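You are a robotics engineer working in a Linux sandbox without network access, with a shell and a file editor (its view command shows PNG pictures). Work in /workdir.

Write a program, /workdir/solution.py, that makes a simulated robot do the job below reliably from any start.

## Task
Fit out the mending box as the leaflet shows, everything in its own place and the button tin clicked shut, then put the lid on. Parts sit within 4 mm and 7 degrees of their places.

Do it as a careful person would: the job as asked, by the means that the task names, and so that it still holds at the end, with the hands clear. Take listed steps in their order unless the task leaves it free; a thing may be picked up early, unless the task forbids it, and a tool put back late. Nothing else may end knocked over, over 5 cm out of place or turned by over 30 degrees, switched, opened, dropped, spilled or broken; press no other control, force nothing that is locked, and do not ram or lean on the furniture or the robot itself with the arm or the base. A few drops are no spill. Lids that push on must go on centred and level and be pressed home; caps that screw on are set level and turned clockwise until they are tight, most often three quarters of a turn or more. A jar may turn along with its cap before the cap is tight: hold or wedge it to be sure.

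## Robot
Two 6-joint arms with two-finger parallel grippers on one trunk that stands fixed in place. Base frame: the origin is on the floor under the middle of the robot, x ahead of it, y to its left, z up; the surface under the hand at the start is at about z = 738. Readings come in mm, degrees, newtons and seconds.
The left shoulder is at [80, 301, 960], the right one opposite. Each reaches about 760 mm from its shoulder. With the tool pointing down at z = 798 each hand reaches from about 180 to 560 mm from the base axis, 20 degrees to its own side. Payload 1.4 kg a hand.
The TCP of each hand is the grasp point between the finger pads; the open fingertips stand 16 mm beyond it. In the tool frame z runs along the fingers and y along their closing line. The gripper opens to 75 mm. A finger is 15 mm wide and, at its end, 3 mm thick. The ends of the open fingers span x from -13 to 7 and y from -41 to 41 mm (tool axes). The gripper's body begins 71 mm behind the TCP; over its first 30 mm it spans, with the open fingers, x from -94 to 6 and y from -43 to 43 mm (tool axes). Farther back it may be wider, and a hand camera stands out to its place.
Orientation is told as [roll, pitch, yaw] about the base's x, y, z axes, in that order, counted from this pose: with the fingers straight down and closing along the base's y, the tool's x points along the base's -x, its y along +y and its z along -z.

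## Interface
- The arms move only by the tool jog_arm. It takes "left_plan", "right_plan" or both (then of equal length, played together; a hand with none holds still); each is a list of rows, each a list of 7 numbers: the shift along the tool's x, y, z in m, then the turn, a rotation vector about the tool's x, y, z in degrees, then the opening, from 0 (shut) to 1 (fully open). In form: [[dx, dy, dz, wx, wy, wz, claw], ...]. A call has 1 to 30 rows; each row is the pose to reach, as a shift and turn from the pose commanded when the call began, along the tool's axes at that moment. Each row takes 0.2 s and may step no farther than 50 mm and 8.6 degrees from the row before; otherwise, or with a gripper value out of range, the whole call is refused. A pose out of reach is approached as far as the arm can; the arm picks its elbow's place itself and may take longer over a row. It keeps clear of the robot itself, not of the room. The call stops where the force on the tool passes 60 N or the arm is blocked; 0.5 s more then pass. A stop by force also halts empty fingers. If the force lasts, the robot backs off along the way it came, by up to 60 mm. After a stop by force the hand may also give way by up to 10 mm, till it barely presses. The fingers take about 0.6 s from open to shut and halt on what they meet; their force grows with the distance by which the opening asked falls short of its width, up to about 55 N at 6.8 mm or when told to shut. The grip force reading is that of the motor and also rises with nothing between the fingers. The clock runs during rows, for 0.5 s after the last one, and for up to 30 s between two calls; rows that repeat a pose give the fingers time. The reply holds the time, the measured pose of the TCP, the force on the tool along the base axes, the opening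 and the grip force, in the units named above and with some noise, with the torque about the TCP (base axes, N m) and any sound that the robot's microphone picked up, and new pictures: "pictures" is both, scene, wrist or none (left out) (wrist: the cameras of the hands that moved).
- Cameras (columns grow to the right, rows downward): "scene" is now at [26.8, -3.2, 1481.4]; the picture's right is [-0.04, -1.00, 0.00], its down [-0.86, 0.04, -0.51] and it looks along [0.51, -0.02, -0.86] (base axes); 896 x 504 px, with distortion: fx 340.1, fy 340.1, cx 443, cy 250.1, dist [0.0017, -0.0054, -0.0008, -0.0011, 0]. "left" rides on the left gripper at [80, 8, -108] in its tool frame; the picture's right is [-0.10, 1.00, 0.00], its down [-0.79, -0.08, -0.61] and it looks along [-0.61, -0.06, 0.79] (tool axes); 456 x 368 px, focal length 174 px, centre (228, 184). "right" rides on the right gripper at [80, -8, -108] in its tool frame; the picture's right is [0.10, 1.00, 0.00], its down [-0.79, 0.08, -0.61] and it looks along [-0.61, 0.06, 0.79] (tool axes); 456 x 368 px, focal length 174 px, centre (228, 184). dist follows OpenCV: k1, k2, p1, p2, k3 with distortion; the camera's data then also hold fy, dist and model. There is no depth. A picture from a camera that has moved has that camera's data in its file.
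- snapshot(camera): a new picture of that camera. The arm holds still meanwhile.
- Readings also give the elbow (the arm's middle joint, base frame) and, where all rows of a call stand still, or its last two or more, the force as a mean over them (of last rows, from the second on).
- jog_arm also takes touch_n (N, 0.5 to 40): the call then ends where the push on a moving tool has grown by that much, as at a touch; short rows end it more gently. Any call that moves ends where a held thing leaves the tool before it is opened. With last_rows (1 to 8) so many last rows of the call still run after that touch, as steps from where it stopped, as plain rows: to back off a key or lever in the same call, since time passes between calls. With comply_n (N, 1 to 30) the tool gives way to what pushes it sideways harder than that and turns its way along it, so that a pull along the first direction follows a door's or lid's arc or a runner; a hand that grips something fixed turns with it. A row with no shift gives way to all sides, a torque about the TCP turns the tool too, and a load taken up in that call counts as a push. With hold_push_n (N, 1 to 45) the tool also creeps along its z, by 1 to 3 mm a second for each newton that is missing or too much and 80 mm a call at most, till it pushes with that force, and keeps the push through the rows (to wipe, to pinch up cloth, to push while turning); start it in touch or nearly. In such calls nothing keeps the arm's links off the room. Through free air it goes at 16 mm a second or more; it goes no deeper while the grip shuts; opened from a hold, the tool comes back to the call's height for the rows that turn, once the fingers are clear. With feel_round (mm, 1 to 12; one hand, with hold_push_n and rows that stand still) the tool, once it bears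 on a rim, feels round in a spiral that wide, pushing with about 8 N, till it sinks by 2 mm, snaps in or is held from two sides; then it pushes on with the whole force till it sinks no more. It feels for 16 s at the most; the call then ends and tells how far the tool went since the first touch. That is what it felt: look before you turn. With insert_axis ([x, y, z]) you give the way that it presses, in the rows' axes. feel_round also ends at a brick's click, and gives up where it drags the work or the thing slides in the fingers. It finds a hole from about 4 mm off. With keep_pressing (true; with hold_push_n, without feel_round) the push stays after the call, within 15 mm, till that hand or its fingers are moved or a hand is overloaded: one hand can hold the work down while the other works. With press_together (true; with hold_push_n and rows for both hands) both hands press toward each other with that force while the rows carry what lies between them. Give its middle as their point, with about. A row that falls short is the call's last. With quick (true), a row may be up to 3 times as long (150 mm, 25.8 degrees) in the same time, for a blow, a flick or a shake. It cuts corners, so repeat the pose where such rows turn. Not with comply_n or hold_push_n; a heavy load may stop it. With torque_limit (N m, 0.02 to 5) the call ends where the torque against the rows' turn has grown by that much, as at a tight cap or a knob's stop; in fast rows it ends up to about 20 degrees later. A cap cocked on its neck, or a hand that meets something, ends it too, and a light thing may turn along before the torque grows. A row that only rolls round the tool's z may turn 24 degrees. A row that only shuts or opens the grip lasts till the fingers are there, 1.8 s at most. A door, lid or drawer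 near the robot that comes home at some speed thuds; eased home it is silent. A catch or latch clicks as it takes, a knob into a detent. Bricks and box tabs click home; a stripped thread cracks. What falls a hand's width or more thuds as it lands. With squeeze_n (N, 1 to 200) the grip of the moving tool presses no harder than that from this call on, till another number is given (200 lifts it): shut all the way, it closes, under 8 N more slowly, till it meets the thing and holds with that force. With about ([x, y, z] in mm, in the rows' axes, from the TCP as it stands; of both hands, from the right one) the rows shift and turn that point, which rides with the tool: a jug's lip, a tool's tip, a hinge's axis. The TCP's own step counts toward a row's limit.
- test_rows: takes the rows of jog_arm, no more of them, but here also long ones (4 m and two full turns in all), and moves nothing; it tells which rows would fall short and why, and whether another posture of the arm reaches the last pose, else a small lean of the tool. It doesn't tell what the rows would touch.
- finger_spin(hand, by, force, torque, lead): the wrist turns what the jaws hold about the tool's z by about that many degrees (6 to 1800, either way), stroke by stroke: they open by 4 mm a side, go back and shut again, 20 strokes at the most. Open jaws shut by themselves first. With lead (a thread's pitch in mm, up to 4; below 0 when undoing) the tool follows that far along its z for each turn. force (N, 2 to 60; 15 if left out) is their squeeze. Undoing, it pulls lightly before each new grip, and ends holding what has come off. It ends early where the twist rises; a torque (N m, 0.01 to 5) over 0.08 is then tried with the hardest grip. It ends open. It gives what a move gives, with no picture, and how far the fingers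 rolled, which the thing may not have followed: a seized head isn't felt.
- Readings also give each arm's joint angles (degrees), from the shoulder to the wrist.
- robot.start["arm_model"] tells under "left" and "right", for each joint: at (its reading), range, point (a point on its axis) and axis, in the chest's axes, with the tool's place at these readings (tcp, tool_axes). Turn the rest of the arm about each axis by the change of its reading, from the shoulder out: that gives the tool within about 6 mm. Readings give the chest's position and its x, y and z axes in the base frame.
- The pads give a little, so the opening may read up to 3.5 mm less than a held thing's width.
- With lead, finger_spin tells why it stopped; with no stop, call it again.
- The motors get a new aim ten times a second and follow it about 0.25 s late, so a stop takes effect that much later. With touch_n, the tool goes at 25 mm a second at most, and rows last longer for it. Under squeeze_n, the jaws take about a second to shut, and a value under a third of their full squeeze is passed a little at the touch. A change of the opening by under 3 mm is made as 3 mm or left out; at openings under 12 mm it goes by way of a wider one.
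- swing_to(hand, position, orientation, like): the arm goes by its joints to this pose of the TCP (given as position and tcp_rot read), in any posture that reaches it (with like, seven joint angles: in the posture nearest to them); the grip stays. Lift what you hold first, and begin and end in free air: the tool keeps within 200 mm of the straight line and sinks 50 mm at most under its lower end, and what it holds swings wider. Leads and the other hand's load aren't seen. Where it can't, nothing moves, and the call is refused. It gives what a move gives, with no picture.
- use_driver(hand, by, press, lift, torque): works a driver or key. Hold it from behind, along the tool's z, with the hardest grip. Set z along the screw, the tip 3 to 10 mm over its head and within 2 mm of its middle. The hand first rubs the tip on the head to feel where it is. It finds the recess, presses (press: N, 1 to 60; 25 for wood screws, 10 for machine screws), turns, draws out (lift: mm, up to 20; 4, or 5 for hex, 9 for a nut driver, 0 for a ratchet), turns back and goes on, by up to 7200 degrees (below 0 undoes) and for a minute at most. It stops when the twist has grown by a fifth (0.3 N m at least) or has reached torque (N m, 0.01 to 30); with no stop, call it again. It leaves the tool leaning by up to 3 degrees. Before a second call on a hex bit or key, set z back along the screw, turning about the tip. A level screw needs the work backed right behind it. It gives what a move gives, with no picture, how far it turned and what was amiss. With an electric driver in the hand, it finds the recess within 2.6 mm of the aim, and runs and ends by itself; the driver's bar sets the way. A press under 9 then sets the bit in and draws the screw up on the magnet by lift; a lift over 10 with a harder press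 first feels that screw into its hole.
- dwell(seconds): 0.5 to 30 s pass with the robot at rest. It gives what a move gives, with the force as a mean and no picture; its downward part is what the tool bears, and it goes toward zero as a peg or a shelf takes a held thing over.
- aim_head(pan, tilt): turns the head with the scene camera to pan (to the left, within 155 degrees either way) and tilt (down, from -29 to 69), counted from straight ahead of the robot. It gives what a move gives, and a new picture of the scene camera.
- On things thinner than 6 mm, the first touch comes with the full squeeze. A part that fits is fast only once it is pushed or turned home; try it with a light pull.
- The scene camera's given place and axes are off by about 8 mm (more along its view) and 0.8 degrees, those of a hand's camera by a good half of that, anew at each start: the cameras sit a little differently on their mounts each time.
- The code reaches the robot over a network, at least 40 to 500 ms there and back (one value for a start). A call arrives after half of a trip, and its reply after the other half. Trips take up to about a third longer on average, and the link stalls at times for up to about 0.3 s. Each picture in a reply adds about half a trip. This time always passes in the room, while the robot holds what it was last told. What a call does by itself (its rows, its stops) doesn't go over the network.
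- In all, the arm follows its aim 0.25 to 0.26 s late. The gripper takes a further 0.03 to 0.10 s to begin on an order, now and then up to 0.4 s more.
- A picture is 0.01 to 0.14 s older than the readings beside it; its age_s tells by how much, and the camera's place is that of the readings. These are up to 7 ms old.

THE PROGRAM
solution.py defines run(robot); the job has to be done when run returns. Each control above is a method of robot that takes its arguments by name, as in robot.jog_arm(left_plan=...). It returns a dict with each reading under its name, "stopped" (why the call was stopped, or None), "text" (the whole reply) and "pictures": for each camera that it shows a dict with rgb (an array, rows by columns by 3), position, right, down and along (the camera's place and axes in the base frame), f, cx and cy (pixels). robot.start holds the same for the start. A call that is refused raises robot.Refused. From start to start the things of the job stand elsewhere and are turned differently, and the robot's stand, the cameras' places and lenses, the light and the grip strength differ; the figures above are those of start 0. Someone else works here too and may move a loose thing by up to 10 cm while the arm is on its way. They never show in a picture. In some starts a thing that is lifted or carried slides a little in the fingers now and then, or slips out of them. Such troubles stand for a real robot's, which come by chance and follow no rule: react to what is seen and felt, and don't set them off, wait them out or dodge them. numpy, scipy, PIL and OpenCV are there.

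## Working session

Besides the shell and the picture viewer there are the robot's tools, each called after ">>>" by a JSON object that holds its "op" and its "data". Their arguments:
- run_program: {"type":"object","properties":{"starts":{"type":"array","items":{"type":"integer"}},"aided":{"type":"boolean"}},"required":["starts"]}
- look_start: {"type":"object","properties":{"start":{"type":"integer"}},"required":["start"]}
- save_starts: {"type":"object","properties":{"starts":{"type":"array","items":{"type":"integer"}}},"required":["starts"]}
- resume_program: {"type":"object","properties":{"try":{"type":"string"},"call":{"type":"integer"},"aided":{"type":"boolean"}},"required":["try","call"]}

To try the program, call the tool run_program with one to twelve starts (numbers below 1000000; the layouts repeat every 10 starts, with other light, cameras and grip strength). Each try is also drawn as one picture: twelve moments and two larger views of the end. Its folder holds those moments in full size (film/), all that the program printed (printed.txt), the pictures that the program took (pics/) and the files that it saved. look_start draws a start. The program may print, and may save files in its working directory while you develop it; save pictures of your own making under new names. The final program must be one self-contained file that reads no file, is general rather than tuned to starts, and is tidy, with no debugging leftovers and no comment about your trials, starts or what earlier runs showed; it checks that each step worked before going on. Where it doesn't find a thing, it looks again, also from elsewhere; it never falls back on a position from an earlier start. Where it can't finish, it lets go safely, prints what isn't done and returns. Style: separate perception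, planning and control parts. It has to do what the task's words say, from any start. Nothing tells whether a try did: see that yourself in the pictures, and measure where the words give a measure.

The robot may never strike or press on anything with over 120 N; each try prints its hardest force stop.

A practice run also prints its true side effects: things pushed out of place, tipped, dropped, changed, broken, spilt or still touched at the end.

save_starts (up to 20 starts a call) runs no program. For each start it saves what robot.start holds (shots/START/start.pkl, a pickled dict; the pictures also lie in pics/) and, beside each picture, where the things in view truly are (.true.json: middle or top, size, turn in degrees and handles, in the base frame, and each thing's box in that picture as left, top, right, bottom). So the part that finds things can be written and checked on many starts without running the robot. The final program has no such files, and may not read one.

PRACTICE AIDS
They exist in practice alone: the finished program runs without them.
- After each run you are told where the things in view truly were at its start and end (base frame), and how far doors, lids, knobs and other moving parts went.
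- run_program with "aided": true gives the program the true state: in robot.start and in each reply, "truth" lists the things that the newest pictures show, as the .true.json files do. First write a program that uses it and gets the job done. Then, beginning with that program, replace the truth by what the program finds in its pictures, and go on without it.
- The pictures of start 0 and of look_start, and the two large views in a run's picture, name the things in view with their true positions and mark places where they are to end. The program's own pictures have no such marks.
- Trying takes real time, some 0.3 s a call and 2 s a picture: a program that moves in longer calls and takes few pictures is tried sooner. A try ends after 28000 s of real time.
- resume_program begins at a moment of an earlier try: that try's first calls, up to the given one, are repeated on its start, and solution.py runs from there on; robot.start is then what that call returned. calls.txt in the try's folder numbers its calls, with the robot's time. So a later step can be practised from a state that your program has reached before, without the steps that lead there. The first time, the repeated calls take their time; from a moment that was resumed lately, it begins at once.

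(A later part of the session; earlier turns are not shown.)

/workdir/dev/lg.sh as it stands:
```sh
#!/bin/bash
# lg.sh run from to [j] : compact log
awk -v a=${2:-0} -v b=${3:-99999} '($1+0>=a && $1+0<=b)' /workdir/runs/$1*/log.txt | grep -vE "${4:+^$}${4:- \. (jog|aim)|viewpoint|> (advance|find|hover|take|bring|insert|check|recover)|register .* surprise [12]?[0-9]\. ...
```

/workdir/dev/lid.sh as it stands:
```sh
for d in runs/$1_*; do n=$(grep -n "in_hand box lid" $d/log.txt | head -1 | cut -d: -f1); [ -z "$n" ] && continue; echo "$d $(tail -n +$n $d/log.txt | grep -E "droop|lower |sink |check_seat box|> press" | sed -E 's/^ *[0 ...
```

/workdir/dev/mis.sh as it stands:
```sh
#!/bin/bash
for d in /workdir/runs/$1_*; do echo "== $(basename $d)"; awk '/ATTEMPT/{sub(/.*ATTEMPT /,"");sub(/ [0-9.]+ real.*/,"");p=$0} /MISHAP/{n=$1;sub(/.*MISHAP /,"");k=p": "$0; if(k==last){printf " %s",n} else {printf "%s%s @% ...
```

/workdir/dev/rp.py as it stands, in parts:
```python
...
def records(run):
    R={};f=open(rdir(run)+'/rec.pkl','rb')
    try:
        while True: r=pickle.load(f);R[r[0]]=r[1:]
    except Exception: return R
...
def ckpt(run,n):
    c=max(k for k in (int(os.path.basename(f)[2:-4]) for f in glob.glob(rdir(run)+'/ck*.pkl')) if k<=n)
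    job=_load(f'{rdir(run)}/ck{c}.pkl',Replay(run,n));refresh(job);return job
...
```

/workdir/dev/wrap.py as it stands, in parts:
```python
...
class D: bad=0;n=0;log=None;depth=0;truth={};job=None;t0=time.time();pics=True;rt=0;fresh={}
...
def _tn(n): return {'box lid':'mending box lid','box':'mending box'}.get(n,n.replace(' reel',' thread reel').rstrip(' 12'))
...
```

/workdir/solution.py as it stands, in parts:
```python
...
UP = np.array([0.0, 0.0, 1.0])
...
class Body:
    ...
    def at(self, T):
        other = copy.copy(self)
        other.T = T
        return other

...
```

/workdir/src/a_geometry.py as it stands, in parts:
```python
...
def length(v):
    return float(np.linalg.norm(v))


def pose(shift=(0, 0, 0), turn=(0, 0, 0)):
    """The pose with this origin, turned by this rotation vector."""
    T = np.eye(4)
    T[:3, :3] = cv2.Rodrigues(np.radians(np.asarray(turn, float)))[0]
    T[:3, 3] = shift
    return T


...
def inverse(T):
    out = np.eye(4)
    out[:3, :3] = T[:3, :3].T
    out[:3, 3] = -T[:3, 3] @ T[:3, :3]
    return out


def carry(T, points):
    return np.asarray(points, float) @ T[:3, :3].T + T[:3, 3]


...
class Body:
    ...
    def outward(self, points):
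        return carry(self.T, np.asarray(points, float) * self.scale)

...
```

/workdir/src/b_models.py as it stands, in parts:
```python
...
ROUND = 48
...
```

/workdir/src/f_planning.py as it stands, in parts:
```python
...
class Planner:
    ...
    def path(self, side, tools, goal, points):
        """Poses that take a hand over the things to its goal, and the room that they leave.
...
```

>>> {"op": "run_program", "data": {"starts": [65,60,61,62,63,64,66,67,68,69], "aided": true}}

```text
start 65: the program ran to its end; ended at 3893 s after 1364 calls; force stops 0; side effects: none; picture: runs/053_start65/film.png
truly, at the start (base frame, mm): mending box middle [478.0, -118.0, 773.0], turned -102.0 degrees; long divider middle [380.0, -354.0, 771.0], turned -14.0 degrees; short divider middle [351.0, -292.0, 771.0], turned -14.0 degrees; short divider middle [427.0, -338.0, 771.0], turned -14.0 degrees; mending box lid middle [355.0, -458.0, 783.0], turned -14.0 degrees; white thread reel middle [532.0, 83.0, 776.0], turned -102.0 degrees; yellow thread reel middle [456.0, 127.0, 776.0], turned 60.0 degrees; red thread reel middle [604.0, 205.0, 776.0], turned 143.0 degrees; green thread reel middle [560.0, 218.0, 776.0], turned -102.0 degrees; blue thread reel middle [632.0, 49.0, 776.0], turned 6.0 degrees; black thread reel middle [801.0, 194.0, 770.0], turned 161.0 degrees; gold thimble middle [386.0, 245.0, 758.0], turned -97.0 degrees; silver thimble middle [392.0, 90.0, 761.0], turned -119.0 degrees; green needle case middle [469.0, 167.0, 782.0], turned -102.0 degrees; purple needle case middle [494.0, 333.0, 782.0], turned -163.0 degrees; pin cushion middle [574.0, 286.0, 777.0], turned -102.0 degrees
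truly, at the end (base frame, mm): mending box middle [480.0, -119.0, 773.0], turned -102.0 degrees; long divider middle [500.0, -123.0, 775.0], turned 78.0 degrees; short divider middle [490.0, -74.0, 775.0], turned -12.0 degrees; short divider middle [470.0, -164.0, 775.0], turned -12.0 degrees; mending box lid middle [481.0, -120.0, 824.0], turned 78.0 degrees; white thread reel middle [558.0, -19.0, 780.0], turned -75.0 degrees; yellow thread reel middle [549.0, -61.0, 780.0], turned 63.0 degrees; red thread reel middle [538.0, -109.0, 780.0], turned -146.0 degrees; green thread reel middle [529.0, -152.0, 780.0], turned -136.0 degrees; blue thread reel middle [518.0, -200.0, 780.0], turned 116.0 degrees; black thread reel middle [509.0, -242.0, 780.0], turned 116.0 degrees; gold thimble middle [500.0, -8.0, 795.0], turned 16.0 degrees; silver thimble middle [493.0, -48.0, 795.0], turned -149.0 degrees; green needle case middle [482.0, -98.0, 786.0], turned -151.0 degrees; purple needle case middle [473.0, -139.0, 786.0], turned -146.0 degrees; pin cushion middle [448.0, -17.0, 781.0], turned -137.0 degrees

start 60: the program ran to its end; ended at 2206 s after 1098 calls; force stops 0; side effects: none; picture: runs/053_start60/film.png
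truly, at the start (base frame, mm): mending box middle [511.0, 52.0, 765.0], turned -90.0 degrees; long divider middle [469.0, -212.0, 764.0], turned -4.0 degrees; short divider middle [430.0, -156.0, 764.0], turned -4.0 degrees; short divider middle [514.0, -189.0, 764.0], turned -4.0 degrees; mending box lid middle [461.0, -322.0, 775.0], turned -4.0 degrees; white thread reel middle [453.0, 305.0, 767.0], turned 173.0 degrees; yellow thread reel middle [412.0, 274.0, 768.0], turned 169.0 degrees; red thread reel middle [572.0, 525.0, 762.0], turned -126.0 degrees; green thread reel middle [527.0, 378.0, 768.0], turned -91.0 degrees; blue thread reel middle [608.0, 298.0, 768.0], turned -126.0 degrees; black thread reel middle [734.0, 431.0, 762.0], turned 2.0 degrees; gold thimble middle [357.0, 293.0, 752.0], turned -110.0 degrees; silver thimble middle [405.0, 511.0, 746.0], turned 21.0 degrees; green needle case middle [485.0, 315.0, 751.0], turned 149.0 degrees; purple needle case middle [425.0, 510.0, 751.0], turned -171.0 degrees; pin cushion middle [527.0, 442.0, 769.0], turned -91.0 degrees
truly, at the end (base frame, mm): mending box middle [511.0, 51.0, 765.0], turned -90.0 degrees; long divider middle [531.0, 51.0, 767.0], turned 90.0 degrees; short divider middle [512.0, 94.0, 767.0], turned 0.0 degrees; short divider middle [512.0, 8.0, 767.0], turned 0.0 degrees; mending box lid middle [512.0, 52.0, 813.0], turned 90.0 degrees; white thread reel middle [563.0, 157.0, 772.0], turned -112.0 degrees; yellow thread reel middle [563.0, 118.0, 772.0], turned -95.0 degrees; red thread reel middle [563.0, 71.0, 772.0], turned 85.0 degrees; green thread reel middle [562.0, 32.0, 772.0], turned -90.0 degrees; blue thread reel middle [562.0, -15.0, 772.0], turned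 147.0 degrees; black thread reel middle [562.0, -55.0, 772.0], turned -67.0 degrees; gold thimble middle [508.0, 157.0, 786.0], turned -2.0 degrees; silver thimble middle [509.0, 118.0, 786.0], turned -105.0 degrees; green needle case middle [509.0, 70.0, 777.0], turned 92.0 degrees; purple needle case middle [509.0, 32.0, 777.0], turned 26.0 degrees; pin cushion middle [461.0, 138.0, 773.0], turned -151.0 degrees

start 61: the program ran to its end; ended at 1867 s after 880 calls; force stops 0; side effects: none; picture: runs/053_start61/film.png
truly, at the start (base frame, mm): mending box middle [530.0, 41.0, 764.0], turned -98.0 degrees; long divider middle [496.0, -216.0, 761.0], turned -7.0 degrees; short divider middle [459.0, -159.0, 761.0], turned -7.0 degrees; short divider middle [541.0, -195.0, 761.0], turned -7.0 degrees; mending box lid middle [483.0, -317.0, 773.0], turned -7.0 degrees; white thread reel middle [586.0, 244.0, 767.0], turned -43.0 degrees; yellow thread reel middle [511.0, 259.0, 767.0], turned -13.0 degrees; red thread reel middle [652.0, 427.0, 767.0], turned -59.0 degrees; green thread reel middle [569.0, 389.0, 767.0], turned -97.0 degrees; blue thread reel middle [628.0, 247.0, 767.0], turned -97.0 degrees; black thread reel middle [807.0, 378.0, 761.0], turned 119.0 degrees; gold thimble middle [372.0, 260.0, 752.0], turned -169.0 degrees; silver thimble middle [453.0, 441.0, 749.0], turned -132.0 degrees; green needle case middle [508.0, 320.0, 772.0], turned -81.0 degrees; purple needle case middle [501.0, 464.0, 772.0], turned -97.0 degrees; pin cushion middle [577.0, 455.0, 768.0], turned -97.0 degrees
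truly, at the end (base frame, mm): mending box middle [532.0, 41.0, 764.0], turned -99.0 degrees; long divider middle [552.0, 38.0, 766.0], turned 81.0 degrees; short divider middle [539.0, 85.0, 766.0], turned -9.0 degrees; short divider middle [525.0, -3.0, 766.0], turned -9.0 degrees; mending box lid middle [532.0, 41.0, 813.0], turned 81.0 degrees; white thread reel middle [601.0, 142.0, 771.0], turned -37.0 degrees; yellow thread reel middle [595.0, 101.0, 771.0], turned -112.0 degrees; red thread reel middle [588.0, 54.0, 771.0], turned -136.0 degrees; green thread reel middle [581.0, 12.0, 771.0], turned -140.0 degrees; blue thread reel middle [574.0, -35.0, 771.0], turned -165.0 degrees; black thread reel middle [568.0, -77.0, 771.0], turned 57.0 degrees; gold thimble middle [546.0, 151.0, 785.0], turned 168.0 degrees; silver thimble middle [540.0, 110.0, 785.0], turned 157.0 degrees; green needle case middle [532.0, 61.0, 776.0], turned -112.0 degrees; purple needle case middle [526.0, 22.0, 776.0], turned -128.0 degrees; pin cushion middle [495.0, 138.0, 772.0], turned -150.0 degrees

start 62: the program ran to its end; ended at 2116 s after 978 calls; force stops 0; side effects: none; picture: runs/053_start62/film.png
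truly, at the start (base frame, mm): mending box middle [531.0, 27.0, 767.0], turned -94.0 degrees; long divider middle [498.0, -239.0, 765.0], turned 0.0 degrees; short divider middle [449.0, -188.0, 765.0], turned 0.0 degrees; short divider middle [546.0, -213.0, 765.0], turned 0.0 degrees; mending box lid middle [498.0, -347.0, 776.0], turned 0.0 degrees; white thread reel middle [582.0, 305.0, 757.0], turned -2.0 degrees; yellow thread reel middle [389.0, 242.0, 770.0], turned -129.0 degrees; red thread reel middle [764.0, 350.0, 764.0], turned -32.0 degrees; green thread reel middle [541.0, 368.0, 770.0], turned -14.0 degrees; blue thread reel middle [682.0, -19.0, 764.0], turned -172.0 degrees; black thread reel middle [735.0, 399.0, 764.0], turned 99.0 degrees; gold thimble middle [321.0, 292.0, 748.0], turned 66.0 degrees; silver thimble middle [400.0, 383.0, 753.0], turned -52.0 degrees; green needle case middle [585.0, 363.0, 775.0], turned -43.0 degrees; purple needle case middle [485.0, 436.0, 775.0], turned -91.0 degrees; pin cushion middle [555.0, 434.0, 771.0], turned -91.0 degrees
truly, at the end (base frame, mm): mending box middle [534.0, 25.0, 767.0], turned -94.0 degrees; long divider middle [553.0, 24.0, 769.0], turned 86.0 degrees; short divider middle [537.0, 67.0, 769.0], turned -4.0 degrees; short divider middle [532.0, -17.0, 769.0], turned -4.0 degrees; mending box lid middle [535.0, 25.0, 813.0], turned 86.0 degrees; white thread reel middle [591.0, 125.0, 773.0], turned -64.0 degrees; yellow thread reel middle [588.0, 86.0, 773.0], turned 137.0 degrees; red thread reel middle [585.0, 41.0, 773.0], turned -126.0 degrees; green thread reel middle [583.0, 2.0, 773.0], turned -28.0 degrees; blue thread reel middle [580.0, -42.0, 773.0], turned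 -112.0 degrees; black thread reel middle [577.0, -81.0, 773.0], turned 66.0 degrees; gold thimble middle [539.0, 127.0, 786.0], turned 161.0 degrees; silver thimble middle [536.0, 90.0, 786.0], turned 107.0 degrees; green needle case middle [533.0, 44.0, 778.0], turned -54.0 degrees; purple needle case middle [530.0, 7.0, 778.0], turned -95.0 degrees; pin cushion middle [491.0, 111.0, 774.0], turned -162.0 degrees

start 63: the program ran to its end; ended at 1884 s after 949 calls; force stops 0; side effects: none; picture: runs/053_start63/film.png
truly, at the start (base frame, mm): mending box middle [407.0, 14.0, 772.0], turned -109.0 degrees; long divider middle [347.0, -236.0, 770.0], turned -16.0 degrees; short divider middle [319.0, -171.0, 770.0], turned -16.0 degrees; short divider middle [398.0, -222.0, 770.0], turned -16.0 degrees; mending box lid middle [315.0, -347.0, 781.0], turned -16.0 degrees; white thread reel middle [489.0, 215.0, 775.0], turned -105.0 degrees; yellow thread reel middle [439.0, 221.0, 775.0], turned -150.0 degrees; red thread reel middle [688.0, 293.0, 769.0], turned 36.0 degrees; green thread reel middle [524.0, 346.0, 775.0], turned -105.0 degrees; blue thread reel middle [591.0, 238.0, 775.0], turned 166.0 degrees; black thread reel middle [788.0, 337.0, 769.0], turned 4.0 degrees; gold thimble middle [382.0, 234.0, 758.0], turned 165.0 degrees; silver thimble middle [428.0, 469.0, 760.0], turned 7.0 degrees; green needle case middle [427.0, 325.0, 781.0], turned 15.0 degrees; purple needle case middle [490.0, 456.0, 781.0], turned -76.0 degrees; pin cushion middle [541.0, 411.0, 776.0], turned -105.0 degrees
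truly, at the end (base frame, mm): mending box middle [407.0, 14.0, 772.0], turned -109.0 degrees; long divider middle [427.0, 7.0, 774.0], turned 71.0 degrees; short divider middle [393.0, -29.0, 774.0], turned -19.0 degrees; short divider middle [423.0, 57.0, 774.0], turned -19.0 degrees; mending box lid middle [407.0, 14.0, 822.0], turned 71.0 degrees; white thread reel middle [495.0, 102.0, 779.0], turned -147.0 degrees; yellow thread reel middle [481.0, 62.0, 779.0], turned -71.0 degrees; red thread reel middle [465.0, 16.0, 779.0], turned -66.0 degrees; green thread reel middle [451.0, -24.0, 779.0], turned -122.0 degrees; blue thread reel middle [435.0, -70.0, 779.0], turned 64.0 degrees; black thread reel middle [421.0, -109.0, 779.0], turned 23.0 degrees; gold thimble middle [442.0, 120.0, 794.0], turned 99.0 degrees; silver thimble middle [427.0, 82.0, 794.0], turned -43.0 degrees; green needle case middle [411.0, 33.0, 785.0], turned 93.0 degrees; purple needle case middle [398.0, -4.0, 785.0], turned -117.0 degrees; pin cushion middle [388.0, 118.0, 781.0], turned -176.0 degrees

start 64: the program ran to its end; ended at 1958 s after 957 calls; force stops 0; side effects: none; picture: runs/053_start64/film.png
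truly, at the start (base frame, mm): mending box middle [389.0, 184.0, 779.0], turned -80.0 degrees; long divider middle [406.0, -73.0, 776.0], turned 11.0 degrees; short divider middle [348.0, -22.0, 776.0], turned 13.0 degrees; short divider middle [419.0, -39.0, 776.0], turned 11.0 degrees; mending box lid middle [425.0, -197.0, 795.0], turned 11.0 degrees; white thread reel middle [364.0, 389.0, 782.0], turned -80.0 degrees; yellow thread reel middle [254.0, 384.0, 782.0], turned 66.0 degrees; red thread reel middle [387.0, 684.0, 776.0], turned 64.0 degrees; green thread reel middle [339.0, 527.0, 782.0], turned -80.0 degrees; blue thread reel middle [500.0, 467.0, 776.0], turned -9.0 degrees; black thread reel middle [485.0, 691.0, 776.0], turned 16.0 degrees; gold thimble middle [188.0, 345.0, 764.0], turned -77.0 degrees; silver thimble middle [150.0, 527.0, 767.0], turned 135.0 degrees; green needle case middle [278.0, 466.0, 788.0], turned -125.0 degrees; purple needle case middle [248.0, 582.0, 788.0], turned -80.0 degrees; pin cushion middle [326.0, 596.0, 783.0], turned -80.0 degrees
truly, at the end (base frame, mm): mending box middle [389.0, 184.0, 779.0], turned -80.0 degrees; long divider middle [410.0, 188.0, 781.0], turned -80.0 degrees; short divider middle [381.0, 231.0, 781.0], turned 10.0 degrees; short divider middle [397.0, 138.0, 781.0], turned 10.0 degrees; mending box lid middle [390.0, 185.0, 831.0], turned 100.0 degrees; white thread reel middle [423.0, 309.0, 786.0], turned -166.0 degrees; yellow thread reel middle [431.0, 265.0, 786.0], turned 169.0 degrees; red thread reel middle [440.0, 216.0, 786.0], turned 48.0 degrees; green thread reel middle [448.0, 173.0, 786.0], turned 133.0 degrees; blue thread reel middle [457.0, 123.0, 786.0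], turned -21.0 degrees; black thread reel middle [465.0, 80.0, 786.0], turned -160.0 degrees; gold thimble middle [366.0, 297.0, 801.0], turned -50.0 degrees; silver thimble middle [372.0, 257.0, 801.0], turned 79.0 degrees; green needle case middle [383.0, 204.0, 792.0], turned -70.0 degrees; purple needle case middle [390.0, 163.0, 792.0], turned 156.0 degrees; pin cushion middle [319.0, 267.0, 788.0], turned -24.0 degrees

start 66: the program ran to its end; ended at 1564 s after 825 calls; force stops 0; side effects: none; picture: runs/053_start66/film.png
truly, at the start (base frame, mm): mending box middle [448.0, 4.0, 775.0], turned 172.0 degrees; long divider middle [404.0, -254.0, 774.0], turned -12.0 degrees; short divider middle [369.0, -188.0, 774.0], turned -12.0 degrees; short divider middle [457.0, -237.0, 774.0], turned -12.0 degrees; mending box lid middle [379.0, -371.0, 785.0], turned -12.0 degrees; white thread reel middle [500.0, 180.0, 778.0], turned -102.0 degrees; yellow thread reel middle [455.0, 207.0, 778.0], turned 4.0 degrees; red thread reel middle [797.0, 226.0, 772.0], turned 163.0 degrees; green thread reel middle [527.0, 305.0, 778.0], turned -102.0 degrees; blue thread reel middle [578.0, 211.0, 778.0], turned -136.0 degrees; black thread reel middle [726.0, 417.0, 772.0], turned -145.0 degrees; gold thimble middle [403.0, 361.0, 764.0], turned 176.0 degrees; silver thimble middle [395.0, 414.0, 776.0], turned -64.0 degrees; green needle case middle [443.0, 257.0, 783.0], turned -102.0 degrees; purple needle case middle [469.0, 382.0, 783.0], turned -102.0 degrees; pin cushion middle [540.0, 367.0, 779.0], turned -102.0 degrees
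truly, at the end (base frame, mm): mending box middle [450.0, 2.0, 775.0], turned 172.0 degrees; long divider middle [448.0, -17.0, 777.0], turned -8.0 degrees; short divider middle [492.0, -4.0, 777.0], turned -98.0 degrees; short divider middle [408.0, 8.0, 777.0], turned -98.0 degrees; mending box lid middle [451.0, 3.0, 822.0], turned -8.0 degrees; white thread reel middle [548.0, -62.0, 782.0], turned -153.0 degrees; yellow thread reel middle [508.0, -57.0, 782.0], turned 78.0 degrees; red thread reel middle [464.0, -50.0, 782.0], turned -168.0 degrees; green thread reel middle [423.0, -45.0, 782.0], turned -176.0 degrees; blue thread reel middle [378.0, -39.0, 782.0], turned -128.0 degrees; black thread reel middle [338.0, -33.0, 782.0], turned 147.0 degrees; gold thimble middle [555.0, -10.0, 795.0], turned 177.0 degrees; silver thimble middle [517.0, -3.0, 795.0], turned -50.0 degrees; green needle case middle [469.0, 3.0, 787.0], turned -117.0 degrees; purple needle case middle [432.0, 8.0, 787.0], turned 153.0 degrees; pin cushion middle [542.0, 40.0, 783.0], turned 176.0 degrees

start 67: the program ran to its end; ended at 1711 s after 889 calls; force stops 0; side effects: none; picture: runs/053_start67/film.png
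truly, at the start (base frame, mm): mending box middle [518.0, 61.0, 772.0], turned -104.0 degrees; long divider middle [405.0, -203.0, 770.0], turned -14.0 degrees; short divider middle [372.0, -136.0, 770.0], turned -14.0 degrees; short divider middle [459.0, -187.0, 770.0], turned -14.0 degrees; mending box lid middle [376.0, -320.0, 781.0], turned -14.0 degrees; white thread reel middle [550.0, 248.0, 775.0], turned -103.0 degrees; yellow thread reel middle [419.0, 261.0, 775.0], turned -87.0 degrees; red thread reel middle [799.0, 323.0, 769.0], turned -134.0 degrees; green thread reel middle [578.0, 371.0, 775.0], turned -103.0 degrees; blue thread reel middle [692.0, 248.0, 769.0], turned 177.0 degrees; black thread reel middle [621.0, 377.0, 762.0], turned -113.0 degrees; gold thimble middle [365.0, 224.0, 753.0], turned 157.0 degrees; silver thimble middle [492.0, 447.0, 758.0], turned -112.0 degrees; green needle case middle [461.0, 324.0, 780.0], turned 27.0 degrees; purple needle case middle [534.0, 330.0, 780.0], turned 1.0 degrees; pin cushion middle [592.0, 433.0, 776.0], turned -103.0 degrees
truly, at the end (base frame, mm): mending box middle [519.0, 61.0, 772.0], turned -104.0 degrees; long divider middle [538.0, 57.0, 774.0], turned 76.0 degrees; short divider middle [510.0, 19.0, 774.0], turned -14.0 degrees; short divider middle [530.0, 102.0, 774.0], turned -14.0 degrees; mending box lid middle [520.0, 61.0, 819.0], turned 76.0 degrees; white thread reel middle [592.0, 151.0, 778.0], turned 161.0 degrees; yellow thread reel middle [583.0, 112.0, 778.0], turned -101.0 degrees; red thread reel middle [573.0, 68.0, 778.0], turned 138.0 degrees; green thread reel middle [564.0, 30.0, 778.0], turned -139.0 degrees; blue thread reel middle [553.0, -15.0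, 778.0], turned -173.0 degrees; black thread reel middle [543.0, -53.0, 778.0], turned 122.0 degrees; gold thimble middle [541.0, 162.0, 792.0], turned -99.0 degrees; silver thimble middle [533.0, 125.0, 792.0], turned -111.0 degrees; green needle case middle [521.0, 80.0, 784.0], turned 25.0 degrees; purple needle case middle [512.0, 43.0, 784.0], turned -43.0 degrees; pin cushion middle [492.0, 155.0, 780.0], turned -154.0 degrees

start 68: the program ran to its end; ended at 2112 s after 997 calls; force stops 0; side effects: none; picture: runs/053_start68/film.png
truly, at the start (base frame, mm): mending box middle [425.0, 60.0, 774.0], turned -100.0 degrees; long divider middle [354.0, -180.0, 772.0], turned -14.0 degrees; short divider middle [325.0, -114.0, 772.0], turned -14.0 degrees; short divider middle [403.0, -163.0, 772.0], turned -14.0 degrees; mending box lid middle [324.0, -295.0, 783.0], turned -14.0 degrees; white thread reel middle [490.0, 243.0, 776.0], turned -102.0 degrees; yellow thread reel middle [377.0, 264.0, 776.0], turned 78.0 degrees; red thread reel middle [776.0, 454.0, 771.0], turned -166.0 degrees; green thread reel middle [517.0, 368.0, 776.0], turned -102.0 degrees; blue thread reel middle [652.0, 258.0, 771.0], turned 54.0 degrees; black thread reel middle [721.0, 349.0, 771.0], turned 147.0 degrees; gold thimble middle [435.0, 273.0, 762.0], turned -115.0 degrees; silver thimble middle [417.0, 523.0, 754.0], turned 167.0 degrees; green needle case middle [406.0, 321.0, 782.0], turned -176.0 degrees; purple needle case middle [459.0, 445.0, 782.0], turned -102.0 degrees; pin cushion middle [530.0, 430.0, 778.0], turned -102.0 degrees
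truly, at the end (base frame, mm): mending box middle [427.0, 59.0, 774.0], turned -100.0 degrees; long divider middle [446.0, 56.0, 775.0], turned 80.0 degrees; short divider middle [419.0, 17.0, 775.0], turned -10.0 degrees; short divider middle [435.0, 101.0, 775.0], turned -10.0 degrees; mending box lid middle [428.0, 59.0, 821.0], turned 80.0 degrees; white thread reel middle [496.0, 153.0, 780.0], turned 96.0 degrees; yellow thread reel middle [489.0, 114.0, 780.0], turned 173.0 degrees; red thread reel middle [481.0, 69.0, 780.0], turned 71.0 degrees; green thread reel middle [473.0, 30.0, 780.0], turned 53.0 degrees; blue thread reel middle [465.0, -15.0, 780.0], turned -47.0 degrees; black thread reel middle [458.0, -54.0, 780.0], turned 84.0 degrees; gold thimble middle [443.0, 163.0, 794.0], turned -29.0 degrees; silver thimble middle [436.0, 125.0, 794.0], turned 115.0 degrees; green needle case middle [428.0, 78.0, 785.0], turned 173.0 degrees; purple needle case middle [421.0, 40.0, 785.0], turned -135.0 degrees; pin cushion middle [395.0, 152.0, 781.0], turned 135.0 degrees

start 69: the program ran to its end; ended at 2185 s after 1043 calls; force stops 0; side effects: none; picture: runs/053_start69/film.png
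truly, at the start (base frame, mm): mending box middle [539.0, 122.0, 770.0], turned 11.0 degrees; long divider middle [570.0, -145.0, 768.0], turned 11.0 degrees; short divider middle [512.0, -100.0, 768.0], turned 11.0 degrees; short divider middle [612.0, -109.0, 768.0], turned 11.0 degrees; mending box lid middle [591.0, -252.0, 780.0], turned 11.0 degrees; white thread reel middle [452.0, 326.0, 773.0], turned -157.0 degrees; yellow thread reel middle [372.0, 382.0, 773.0], turned -37.0 degrees; red thread reel middle [720.0, 567.0, 767.0], turned 147.0 degrees; green thread reel middle [530.0, 451.0, 773.0], turned -93.0 degrees; blue thread reel middle [577.0, 318.0, 773.0], turned -59.0 degrees; black thread reel middle [538.0, 590.0, 767.0], turned 102.0 degrees; gold thimble middle [329.0, 301.0, 755.0], turned 87.0 degrees; silver thimble middle [396.0, 561.0, 757.0], turned 97.0 degrees; green needle case middle [429.0, 370.0, 779.0], turned 169.0 degrees; purple needle case middle [475.0, 522.0, 779.0], turned 121.0 degrees; pin cushion middle [534.0, 522.0, 775.0], turned -93.0 degrees
truly, at the end (base frame, mm): mending box middle [539.0, 122.0, 770.0], turned 11.0 degrees; long divider middle [534.0, 142.0, 772.0], turned 11.0 degrees; short divider middle [492.0, 112.0, 772.0], turned 101.0 degrees; short divider middle [586.0, 130.0, 772.0], turned 101.0 degrees; mending box lid middle [539.0, 122.0, 823.0], turned 11.0 degrees; white thread reel middle [411.0, 154.0, 777.0], turned -100.0 degrees; yellow thread reel middle [456.0, 163.0, 777.0], turned -17.0 degrees; red thread reel middle [506.0, 172.0, 777.0], turned 82.0 degrees; green thread reel middle [550.0, 181.0, 777.0], turned -150.0 degrees; blue thread reel middle [599.0, 191.0, 777.0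], turned -55.0 degrees; black thread reel middle [644.0, 199.0, 777.0], turned 7.0 degrees; silver thimble middle [466.0, 105.0, 792.0], turned -35.0 degrees; green needle case middle [519.0, 114.0, 783.0], turned -30.0 degrees; purple needle case middle [560.0, 123.0, 783.0], turned 65.0 degrees; pin cushion middle [456.0, 49.0, 779.0], turned 158.0 degrees; button tin middle [550.0, 67.0, 774.0], turned -172.0 degrees
```

```bash
cd /workdir && dev/mis.sh 053 | cut -c1-170; sh dev/lid.sh 053; ls dev; cat > dev/verify.py <<'E'
"verify.py RUN: last true places of all parts in the box's frame against their seats"
exec(open('/workdir/dev/rp.py').read())
D.log=open('/dev/null','w')
for d in sorted(glob.glob(f'/workdir/runs/{sys.argv[1]}_*')):
    run=os.path.basename(d)
    if not os.path.exists(d+'/rec.pkl'): continue
    R=records(run);job=ckpt(run,10**6);w=job.world;last={};box=None
    for n in sorted(R):
        T={}
        for t in R[n][2].get('truth') or []: T.setdefault(t['name'],[]).append(t)
        box=T.get('mending box',[box])[0]
        for k in T: last[k]=(n,T[k],box)
    out=[]
    for p in w.parts:
        n,L,b=last[{'tin lid':'button tin lid'}.get(p.name,_tn(p.name))]
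        B=pose((*b['centre'][:2],b['foot_top_z'][0]),UP*b['turn']);
        e=min((carry(inverse(B),np.array(t['centre']))-p.at(p.seat).centre for t in L),key=length)
        t=L[0];hz=np.diff(t['foot_top_z'])[0]-np.ptp(p.at(p.seat).outward(p.corners)[:,2])
        if length(e[:2])>2.2 or abs(e[2])>1.8 or abs(hz)>2 or len(sys.argv)>2: out.append(f'{p.name} {e.round(1)} dh {hz:.1f}'+(f" turn {(t['turn']-b['turn']+45)%90-45:.0f}" if p.turns!=ROUND else ''))
    print(run,'; '.join(out))
E
python - <<'E'
exec(open('/workdir/dev/rp.py').read())
R=records('053_start60');n=max(k for k in R if R[k][2].get('truth'));print(n,[t for t in R[n][2]['truth'] if t['name'] in('tape measure','button tin lid','mending box')])
E
```

```text
== 053_start60
purple needle case: bring it cannot be put down as it is held @464
silver thimble: take the fingers did not get round it @494 746
[] real 2955 cpu 346
== 053_start61
[] real 2692 cpu 285
== 053_start62
short divider 1: take the fingers did not get round it @103
green reel: take the fingers did not close on it as they should @249
[] real 3008 cpu 302
== 053_start63
green needle case: find it was not found @507
[] real 2640 cpu 329
== 053_start64
yellow reel: hover it is no longer where it was @418
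gold thimble: find the arm met something on its way @645
gold thimble: take the fingers did not get round it @666
[] real 2832 cpu 373
== 053_start65
short divider 1: insert it does not go into its holder @257
silver thimble: insert it does not go into its holder @833
silver thimble: take it is no longer where it was @869
[] real 6148 cpu 396
== 053_start66
tin lid: take the fingers did not get round it @639
[] real 2322 cpu 283
== 053_start67
[] real 2551 cpu 292
== 053_start68
silver thimble: take the fingers did not get round it @501 642
tin lid: take the fingers did not get round it @770
box lid: take it slipped out of the fingers @914
[] real 3004 cpu 378
== 053_start69
short divider 1: take the fingers did not get round it @200
box lid: advance it does not sit in its place @936
[] real 3026 cpu 362
runs/053_start60 droop [-1. -1.1 -1.9 -0.7 0. -0.1]  lower 6.4  lower 3.2  P lower 10.0  lower 10.3  CS True off [ 1.4 -0.5 -2.3 -0.1 0.3 -0. ] terr [-1.1 -1.5 -3.5]  
runs/053_start61 droop [-1.6 -2.3 -3.3 -0.7 0.5 -0.2]  lower 2.7  lower 2.0  P lower 11.2  lower 10.9  CS True off [ 0.4 -0.5 -2.7 -0.1 0.3 -0.3] terr [ 0.7 -0.3 -3.8]  
runs/053_start62 droop [-1.1 -2.5 -2.8 -1.1 0.2 0. ]  lower 1.7  lower 2.1  P lower 11.2  lower 9.7  CS True off [ 3.7 -1. -2.6 -0.3 -0.1 0.5] terr [ 1.7 -0.5 -3.4]  
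runs/053_start63 droop [ 0.1 1.1 -0.4 0.3 0. 0.2]  lower 2.3  lower 1.5  P lower 10.6  lower 10.1  CS True off [ 0. -0.2 -2.5 -0. 0.3 0.2] terr [-0.3 0.6 -3.5]  
runs/053_start64 droop [-0.9 -5.9 -6.7 -1.8 0.4 -0.4]  lower 2.7  lower 2.9  P lower 8.1  lower 8.9  CS True off [ 1.2 -0.6 -3.9 -0.1 0.1 0.1] terr [-1.2 -1.7 -6.1]  
runs/053_start65 droop [ 1. -1.8 -2.1 -0.7 -0.3 0.1]  lower 1.8  lower 2.2  P lower 11.6  lower 11.2  CS True off [ 0.8 -1.3 -0.9 0.5 -0. 0.2] terr [ 3.6 -0.5 -2.1]  
runs/053_start66 droop [ 0.1 0.1 -1.2 0.3 0.2 -0.1]  lower 3.4  lower 1.9  P lower 11.5  lower 11.5  CS True off [ 1. 1.4 -1.6 -0.2 0.3 -0.2] terr [ 4.9 1.6 -3.2]  
runs/053_start67 droop [-0.8 -1.8 -1.5 -0.5 0.4 0.1]  lower 2.0  lower 1.8  P lower 10.5  lower 9.9  CS True off [ 1. -0.4 -2.8 -0.2 -0.1 -0.2] terr [ 0.5 -1.3 -5.5]  
runs/053_start68 droop [-0.9 -1.2 -1.8 -0.2 0.1 0. ]  lower 2.8  lower 2.6  P lower 11.1  lower 11.1  CS True off [ 0.6 -0. -2.9 -0. 0.3 0.4] terr [-2. -1. -5.1]  
runs/053_start69 droop [-5.9 -2.9 -9. -1.2 1.8 0.4]  lower 8.8  lower 10.0  lower 7.2  lower 5.6  P lower 15.5  lower 13.0  CS False off [ 3.4 1. 1.2 -0.6 1. 0.1] terr [ 1.6 0.2 -4.3]  CS False off [ 0.7 -2.6 1.7 -1.1 1. 0.2] terr [-1.2 -3. -3.8]  CS False off [ 4.5 2.2 2.1 -0.4 1.4 -0.1] terr [ 2.9 1.4 -3.5]  CS False off [ 4. -1.2 3.7 -0.3 1.4
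arm.pkl
armfit.py
armfit2.py
armfit3.py
ba0.py
box.pkl
boxfit.py
build.py
cal1.pkl
cal1.py
cal2.py
cal3.py
cal4.pkl
cal4.py
cal5.py
cal6.py
cat.py
dbg.py
det1.py
det1_0.pkl
det1_1.pkl
det1_2.pkl
det1_3.pkl
det1_4.pkl
det1_5.pkl
det1_6.pkl
det1_7.pkl
det1_8.pkl
det1_9.pkl
det2.py
det3.py
det4.py
det4s.py
dv.py
ed.py
ex1.py
ex2.py
ex3.py
ex5.py
ex6.py
ex7.py
fit2.pkl
fit2.py
fit3.py
fit4.py
fr1.py
fr2.py
hand1.pkl
hand1.py
hand2.py
hand3.py
hand4.py
hand5.py
held1.py
held2.py
hooks.py
ins.py
jt.py
kin0.py
lg.sh
lid.sh
lid1.py
mis.sh
mkheld.py
mkset.py
mont.py
ovm.py
paint.pkl
paint.py
paint2.py
par.json
pic.py
plot.py
rp.py
se.py
sf.py
sg.py
shapes.py
slips.py
so1.py
st.py
stat.py
sv.py
svl.py
t1.py
te.py
tr.py
w0.pkl
w1.pkl
w2.pkl
w3.pkl
w4.pkl
w5.pkl
w6.pkl
w7.pkl
w8.pkl
w9.pkl
wrap.py
1098 [{'name': 'mending box', 'centre': [511.0, 51.0, 765.0], 'size': [278.0, 182.0, 56.0], 'yaw': -90.0, 'tilt': 0, 'foot_top_z': [738.0, 793.0]}]
```

```bash
cd /workdir && sed -i "s/\['turn'\]/['yaw']/g" dev/verify.py && python dev/verify.py 053 2>&1 | cut -c1-900
```

```text
Traceback (most recent call last):
  File "/workdir/dev/verify.py", line 15, in <module>
    n,L,b=last[{'tin lid':'button tin lid'}.get(p.name,_tn(p.name))]
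          ~~~~^^^^^^^^^^^^^^^^^^^^^^^^^^^^^^^^^^^^^^^^^^^^^^^^^^^^^^
KeyError: 'button tin'
```

```bash
cd /workdir && X="register|viewpoint|path" W=170 dev/lg.sh 053_start69 880 1043 j | grep -v "pictures" | head -150
```

```text
880  jog r 7 [569.0, -254.3, 871.3] F [-0.4, 0.0, -6.2] w 14.6 
880 strain 6.5 z 871.4 grip [-1.3 -0 66.2] [([563.0, -255.0, 837.0], [784.0, 890.0])]
881  jog r 6 [569.4, -253.9, 923.9] F [0.3, 0.1, -6.0] w 14.6 
881 > bring
881 put cost 1.6 [540 122 853] tilt 53 onward 0.0 tilt 0
882  jog l 16 [363.0, 280.2, 978.3] F [-0.2, 0.1, -0.8] w 75.1 
883  jog l 10 [339.0, 324.1, 976.6] F [-1.0, 0.0, -1.0] w 75.1 
884  jog l 2 [338.9, 324.0, 976.6] F [-0.4, -0.7, 0.5] w 75.1 
885  jog l 17 [184.5, 542.4, 977.9] F [-1.9, -1.2, -1.5] w 75.1 
886  jog r 23 [528.1, 119.3, 916.0] F [-0.4, 0.4, -5.4] w 14.6 
887  jog l 24 [501.6, 327.1, 960.7] F [-2.3, -1.5, -1.5] w 75.1 
888  jog l 1 [508.4, 310.2, 961.5] F [-1.6, -0.4, -0.1] w 75.1 
889 in_hand box lid agr 0.67 moved(tool) [-0.6 0.3 0.1 0.1 -0.3 -0.1] off seat [-12.2 -7.5 60.8 -2.1 2.9 0.9]  [6 -2.3 1.2]
889 > insert
890  jog r 22 [527.9, 119.3, 915.5] F [-2.9, -3.7, -7.0] w 14.6 
890 droop [-5.9 -2.9 -9 -1.2 1.8 0.4]
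891  jog r 4 [536.3, 124.5, 868.5] F [0.0, -0.6, -5.2] w 14.6 
892 in_hand box lid agr 0.68 moved(tool) [0.4 -0 -0.3 0.1 -0.3 -0] off seat [-1.6 -0.8 12.9 -0.4 0.2 0.1]  [5 -1.6 0.4]
893  jog r 1 [540.6, 125.1, 865.6] F [0.6, 3.5, -0.1] w 14.6 
894  jog r 1 [541.0, 124.3, 862.3] F [-3.7, -1.1, -2.3] w 14.6 
895  jog r 1 [540.8, 124.6, 860.7] F [-6.9, -2.7, 4.5] w 14.6 
896  jog r 1 [540.8, 124.7, 862.4] F [-3.3, -0.4, -3.7] w 14.6 
896 lower 8.8
897  jog r 22 [544.4, 126.2, 864.1] F [-1.2, -1.5, -1.1] w 14.6 
898  jog r 1 [544.5, 126.6, 863.2] F [-2.1, -2.3, 3.1] w 14.6 
899  jog r 1 [544.7, 125.9, 864.2] F [0.2, -0.3, -1.1] w 14.6 
899 lower 10.0
900  jog r 22 [541.9, 124.6, 862.3] F [-0.9, -0.9, -1.9] w 14.6 
901  jog r 1 [542.8, 125.4, 860.7] F [-2.6, -1.2, -1.0] w 14.6 
902  jog r 1 [543.2, 124.7, 859.4] F [-4.2, -2.7, 6.3] w 14.6 
903  jog r 1 [543.2, 124.8, 860.7] F [-2.2, -2.0, -0.1] w 14.6 
903 lower 7.2
904  jog r 22 [544.1, 125.1, 861.7] F [-0.7, -1.3, -4.0] w 14.6 
905  jog r 1 [543.9, 125.6, 859.6] F [-2.7, -2.5, 1.2] w 14.6 
906  jog r 1 [544.1, 125.8, 858.9] F [-3.0, -2.0, 5.7] w 14.6 
907  jog r 1 [544.7, 125.7, 860.4] F [-3.4, -5.1, -1.3] w 14.6 
907 lower 5.6
908  jog r 1 {'squeeze_n': 200} [545.7, 127.3, 862.8] F [-0.9, -0.5, -0.1] w 22.8 
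909  jog r 9 [551.7, 130.3, 928.4] F [-1.0, -0.2, -0.7] w 22.8 
909 > press_home
910  jog r 16 [235.9, -82.6, 968.8] F [1.1, 1.4, 0.6] w 22.8 
911  jog r 13 [333.0, -286.1, 965.0] F [-1.1, 0.1, -0.7] w 22.8 
912  jog l 12 [535.1, 117.8, 885.5] F [-4.0, 1.5, -0.1] w 0.0 
913  jog l 1 [536.2, 119.7, 881.5] F [1.0, -0.6, -0.2] w 0.0 
914  jog l 1 [536.3, 120.4, 877.5] F [0.9, -1.6, 6.7] w 0.0 
915  jog l 1 [536.3, 120.5, 877.8] F [2.5, 0.0, 3.2] w 0.0 
915 lower 15.5
916  jog l 15 {'hold_push_n': 30, 'insert_axis': [0.34, -0.0, 0.94]} [534.0, 121.5, 866.6] F [-6.9, 1.4, 29.1] w 0.0 
917  jog l 10 {'hold_push_n': 1, 'insert_axis': [0.34, -0.0, 0.94]} [536.1, 120.3, 877.3] F [-2.3, 0.3, 1.6] w 0.0 
918  jog l 1 [536.2, 121.0, 876.8] F [-2.0, -0.5, 6.5] w 0.0 
919  jog l 1 [536.2, 120.9, 875.5] F [-0.7, -1.0, 14.1] w 0.0 
920  jog l 1 [536.2, 120.8, 875.9] F [-2.7, 0.6, 8.9] w 0.0 
920 lower 13.0
921  jog l 15 {'hold_push_n': 45, 'insert_axis': [0.34, -0.0, 0.94]} [533.1, 122.3, 862.9] F [-11.0, 3.3, 45.8] w 0.0 
922  jog l 10 {'hold_push_n': 1, 'insert_axis': [0.34, -0.0, 0.94]} [536.5, 120.5, 877.3] F [-2.7, 0.0, 2.4] w 0.0 
923  jog l 1 [536.5, 120.9, 877.0] F [-1.7, -1.3, 7.8] w 0.0 
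924  jog l 4 [535.6, 122.6, 917.4] F [-2.8, 1.3, -0.4] w 0.0 
925 > check
925 seen_through 0.06 agr 0.56
925 check_seat box lid False off [3.4 1 1.2 -0.6 1 0.1] [545.6 123.2 821.7] tilt 1 cert 0.25 terr [1.6 0.2 -4.3]
926  jog l 24 [539.6, 128.8, 901.2] F [-2.1, 0.2, 0.0] w 74.5 
927  jog l 4 [542.6, 122.1, 904.6] F [-1.2, -1.1, -0.9] w 74.5 
928 seen_through 0.07 agr 0.51
928 check_seat box lid False off [0.7 -2.6 1.7 -1.1 1 0.2] [542.8 120 822.2] tilt 2 cert 0.25 terr [-1.2 -3 -3.8]
929  jog l 13 [387.0, 273.4, 981.1] F [-1.5, 1.1, -0.3] w 74.5 
930  jog l 14 [348.4, 333.9, 977.5] F [0.4, -0.1, 0.4] w 74.5 
931  jog r 22 [532.1, 95.1, 940.9] F [-0.2, -0.3, 0.1] w 74.5 
932 seen_through 0.12 agr 0.66
932 check_seat box lid False off [4.5 2.2 2.1 -0.4 1.4 -0.1] [546.9 124.4 822.5] tilt 1 cert 0.25 terr [2.9 1.4 -3.5]
933  jog r 13 [322.3, -155.0, 975.1] F [0.7, 0.6, 0.2] w 74.5 
934  jog r 21 [338.6, -322.5, 970.7] F [1.6, 0.4, 0.9] w 74.5 
935  jog l 18 [532.1, 106.8, 915.4] F [-1.2, 0.9, 0.1] w 74.5 
936 seen_through 0.09 agr 0.66
936 check_seat box lid False off [4 -1.2 3.7 -0.3 1.4 -0.2] [546.4 120.9 824.1] tilt 1 cert 0.25 terr [2.4 -2.1 -1.9]
936 MISHAP advance it does not sit in its place
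936 > recover
937  jog l 1 [532.2, 107.9, 914.9] F [-1.0, 0.0, 0.2] w 74.5 
938  jog r 1 [339.9, -322.0, 966.8] F [1.5, -0.6, 0.0] w 74.5 
938 ATTEMPT box lid 1.0 real 2654 cpu 337
938 > advance
938 > find
939  jog l 7 [564.4, 140.4, 911.9] F [1.1, 0.1, -0.2] w 74.5 
940 review box lid True [549.5 123 822.2] tilt 1 cert 0.19 terr [5.5 -0 -3.8]
941  jog l 13 [573.2, 114.6, 901.1] F [-2.1, 1.0, 0.2] w 74.5 
942 review box lid True [550.2 126.4 822.5] tilt 1 cert 0.17 terr [6.2 3.4 -3.5]
943  jog l 24 [551.2, 148.4, 882.1] F [0.8, -0.5, -0.1] w 74.5 
944  jog l 16 [565.1, 141.0, 907.6] F [2.0, 0.1, 0.6] w 74.5 
945 review box lid True [546.8 122.1 823.9] tilt 1 cert 0.18 terr [2.8 -0.9 -2.1]
945 > hover
945 pick box lid cost 11.4 right [541 121 860] tilt 51 width 14 stations 1
946  jog r 1 {'squeeze_n': 200} [339.8, -322.1, 966.7] F [0.6, 1.2, 0.6] w 36.7 
947  jog l 16 [386.3, 314.3, 982.0] F [0.1, -0.8, 1.7] w 74.5 
948  jog l 14 [346.8, 332.8, 977.0] F [0.9, 0.5, 0.8] w 74.5 
949  jog r 24 [553.2, 0.9, 932.5] F [-1.9, -1.7, -1.5] w 36.7 
950  jog r 7 [542.0, 123.5, 912.8] F [-2.9, -3.6, -1.6] w 36.7 
951 review box lid True [549.1 121.9 822.6] tilt 1 cert 0.16 terr [5.1 -1.1 -3.4]
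951 > take
952  jog r 1 [542.9, 125.2, 901.1] F [-2.8, -2.4, 0.1] w 36.7 
953  jog r 1 [542.3, 125.7, 897.4] F [0.4, 0.2, 0.7] w 36.7 
954  jog r 1 [542.4, 125.5, 893.0] F [1.4, 1.3, 0.6] w 36.7 
955  jog r 1 [541.9, 125.3, 887.8] F [0.9, -0.4, -0.1] w 36.7 
956  jog r 1 [542.3, 126.0, 883.0] F [2.1, 2.2, -0.2] w 36.7 
957  jog r 1 [542.2, 125.6, 877.5] F [0.4, -0.2, 0.2] w 36.7 
958  jog r 1 [541.7, 125.4, 872.6] F [0.4, 0.7, 0.6] w 36.7 
959  jog r 1 [542.2, 125.7, 868.2] F [1.0, 0.7, 1.0] w 36.7 
960  jog r 1 [541.8, 125.6, 862.3] F [-0.2, -0.6, 0.5] w 36.7 
960 lower -0.9
961 review box lid True [544.3 121.7 823.9] tilt 1 cert 0.21 terr [0.3 -1.3 -2.1]
962  jog r 1 [537.7, 125.0, 863.0] F [-1.3, -2.1, 0.4] w 36.7 
962 lower -0.5
963  jog r 1 {'squeeze_n': 55} [537.9, 124.5, 863.2] F [-0.2, 0.6, 0.8] w 14.6 
964  jog r 7 [531.0, 119.1, 912.8] F [-2.3, -1.8, -6.1] w 14.6 
964 strain 7.0 z 909.7 grip [-4.5 -0 69.5] [([535.0, 117.0, 874.0], [826.0, 922.0])]
965  jog r 2 [530.4, 118.7, 929.4] F [-3.5, -3.2, -7.0] w 14.6 
965 > bring
965 put cost 9.7 [590 -254 815] tilt 53 onward 8.1 tilt 0
966  jog r 24 [574.1, -254.2, 915.3] F [0.5, 0.6, -4.5] w 14.6 
967 in_hand box lid agr 0.78 moved(tool) [-1.9 0.6 0.5 -0.2 -0.1 0.1] off seat [35 -375.1 60.5 -0.2 3.9 -0] own-only 0 [2.8 0.7 1.9]
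967 > set_down
968  jog r 9 [585.1, -253.5, 819.3] F [0.1, 0.3, -3.7] w 14.6 
969  jog r 1 [587.1, -252.2, 816.8] F [-1.2, 0.0, -3.8] w 14.6 
970  jog r 1 [589.3, -251.2, 814.2] F [-3.6, -0.9, 1.1] w 14.6 
971  jog r 1 [591.2, -250.3, 813.3] F [-5.7, -1.8, 6.3] w 14.6 
972  jog r 1 [591.1, -251.0, 816.4] F [1.8, 0.4, -3.6] w 14.6 
972 lower 14.6
973  jog r 1 {'squeeze_n': 200} [595.5, -250.2, 821.5] F [2.0, -0.5, -1.3] w 22.8 
974  jog r 8 [603.9, -249.9, 882.0] F [0.7, 0.0, -0.9] w 22.8 
974 > advance
974 > inspect
975  jog l 15 [532.4, 78.9, 857.3] F [-2.8, 1.4, 0.0] w 74.5 
977  jog l 24 [553.1, 107.8, 860.8] F [2.1, -1.1, 0.1] w 74.5 
978  jog l 4 [564.0, 110.1, 865.5] F [-2.6, -0.1, 0.2] w 74.5 
979 > check
979 seen_through 0.19 agr 0.94
979 check_seat long divider True off [0.7 -1.3 -0.5 -1.9 -0.6 -0] [537.6 142.2 770.2] tilt 2 cert 0.26 terr [3.6 0.2 -1.8]
979 > check
979 seen_through 0.08 agr 0.88
979 check_seat short divider 1 True off [-2 0.9 -0.5 -0.6 2.6 -0] [493.2 113.7 770.3] tilt 3 cert 0.46 terr [1.2 1.7 -1.7]
979 > check
979 seen_through 0.12 agr 0.90
979 check_seat short divider 2 True off [0.3 0.8 -0.3 0 -0.4 0.1] [588.4 131.8 770.5] tilt 0 cert 1.00 terr [3.4 1.8 -1.5]
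979 > check
979 seen_through 0.14 agr 0.49
979 check_seat white reel True off [-0.2 0.4 1.5 -0.4 1.4 -0] [414.8 155 777.6] tilt 1 cert 0.36 terr [3.8 1 0.6]
979 > check
979 seen_through 0.03 agr 0.54
979 check_seat yellow reel True off [-0.6 0.5 -0.5 0.1 0.6 -0] [457.9 163.4 775.6] tilt 1 cert 0.34 terr [1.9 1.4 -1.4]
979 > check
979 seen_through 0.06 agr 0.48
979 check_seat red reel True off [1.5 -1.1 -0.1 -0.6 -1.7 0] [509.1 172.1 776] tilt 2 cert 0.25 terr [3.1 0.1 -1]
```

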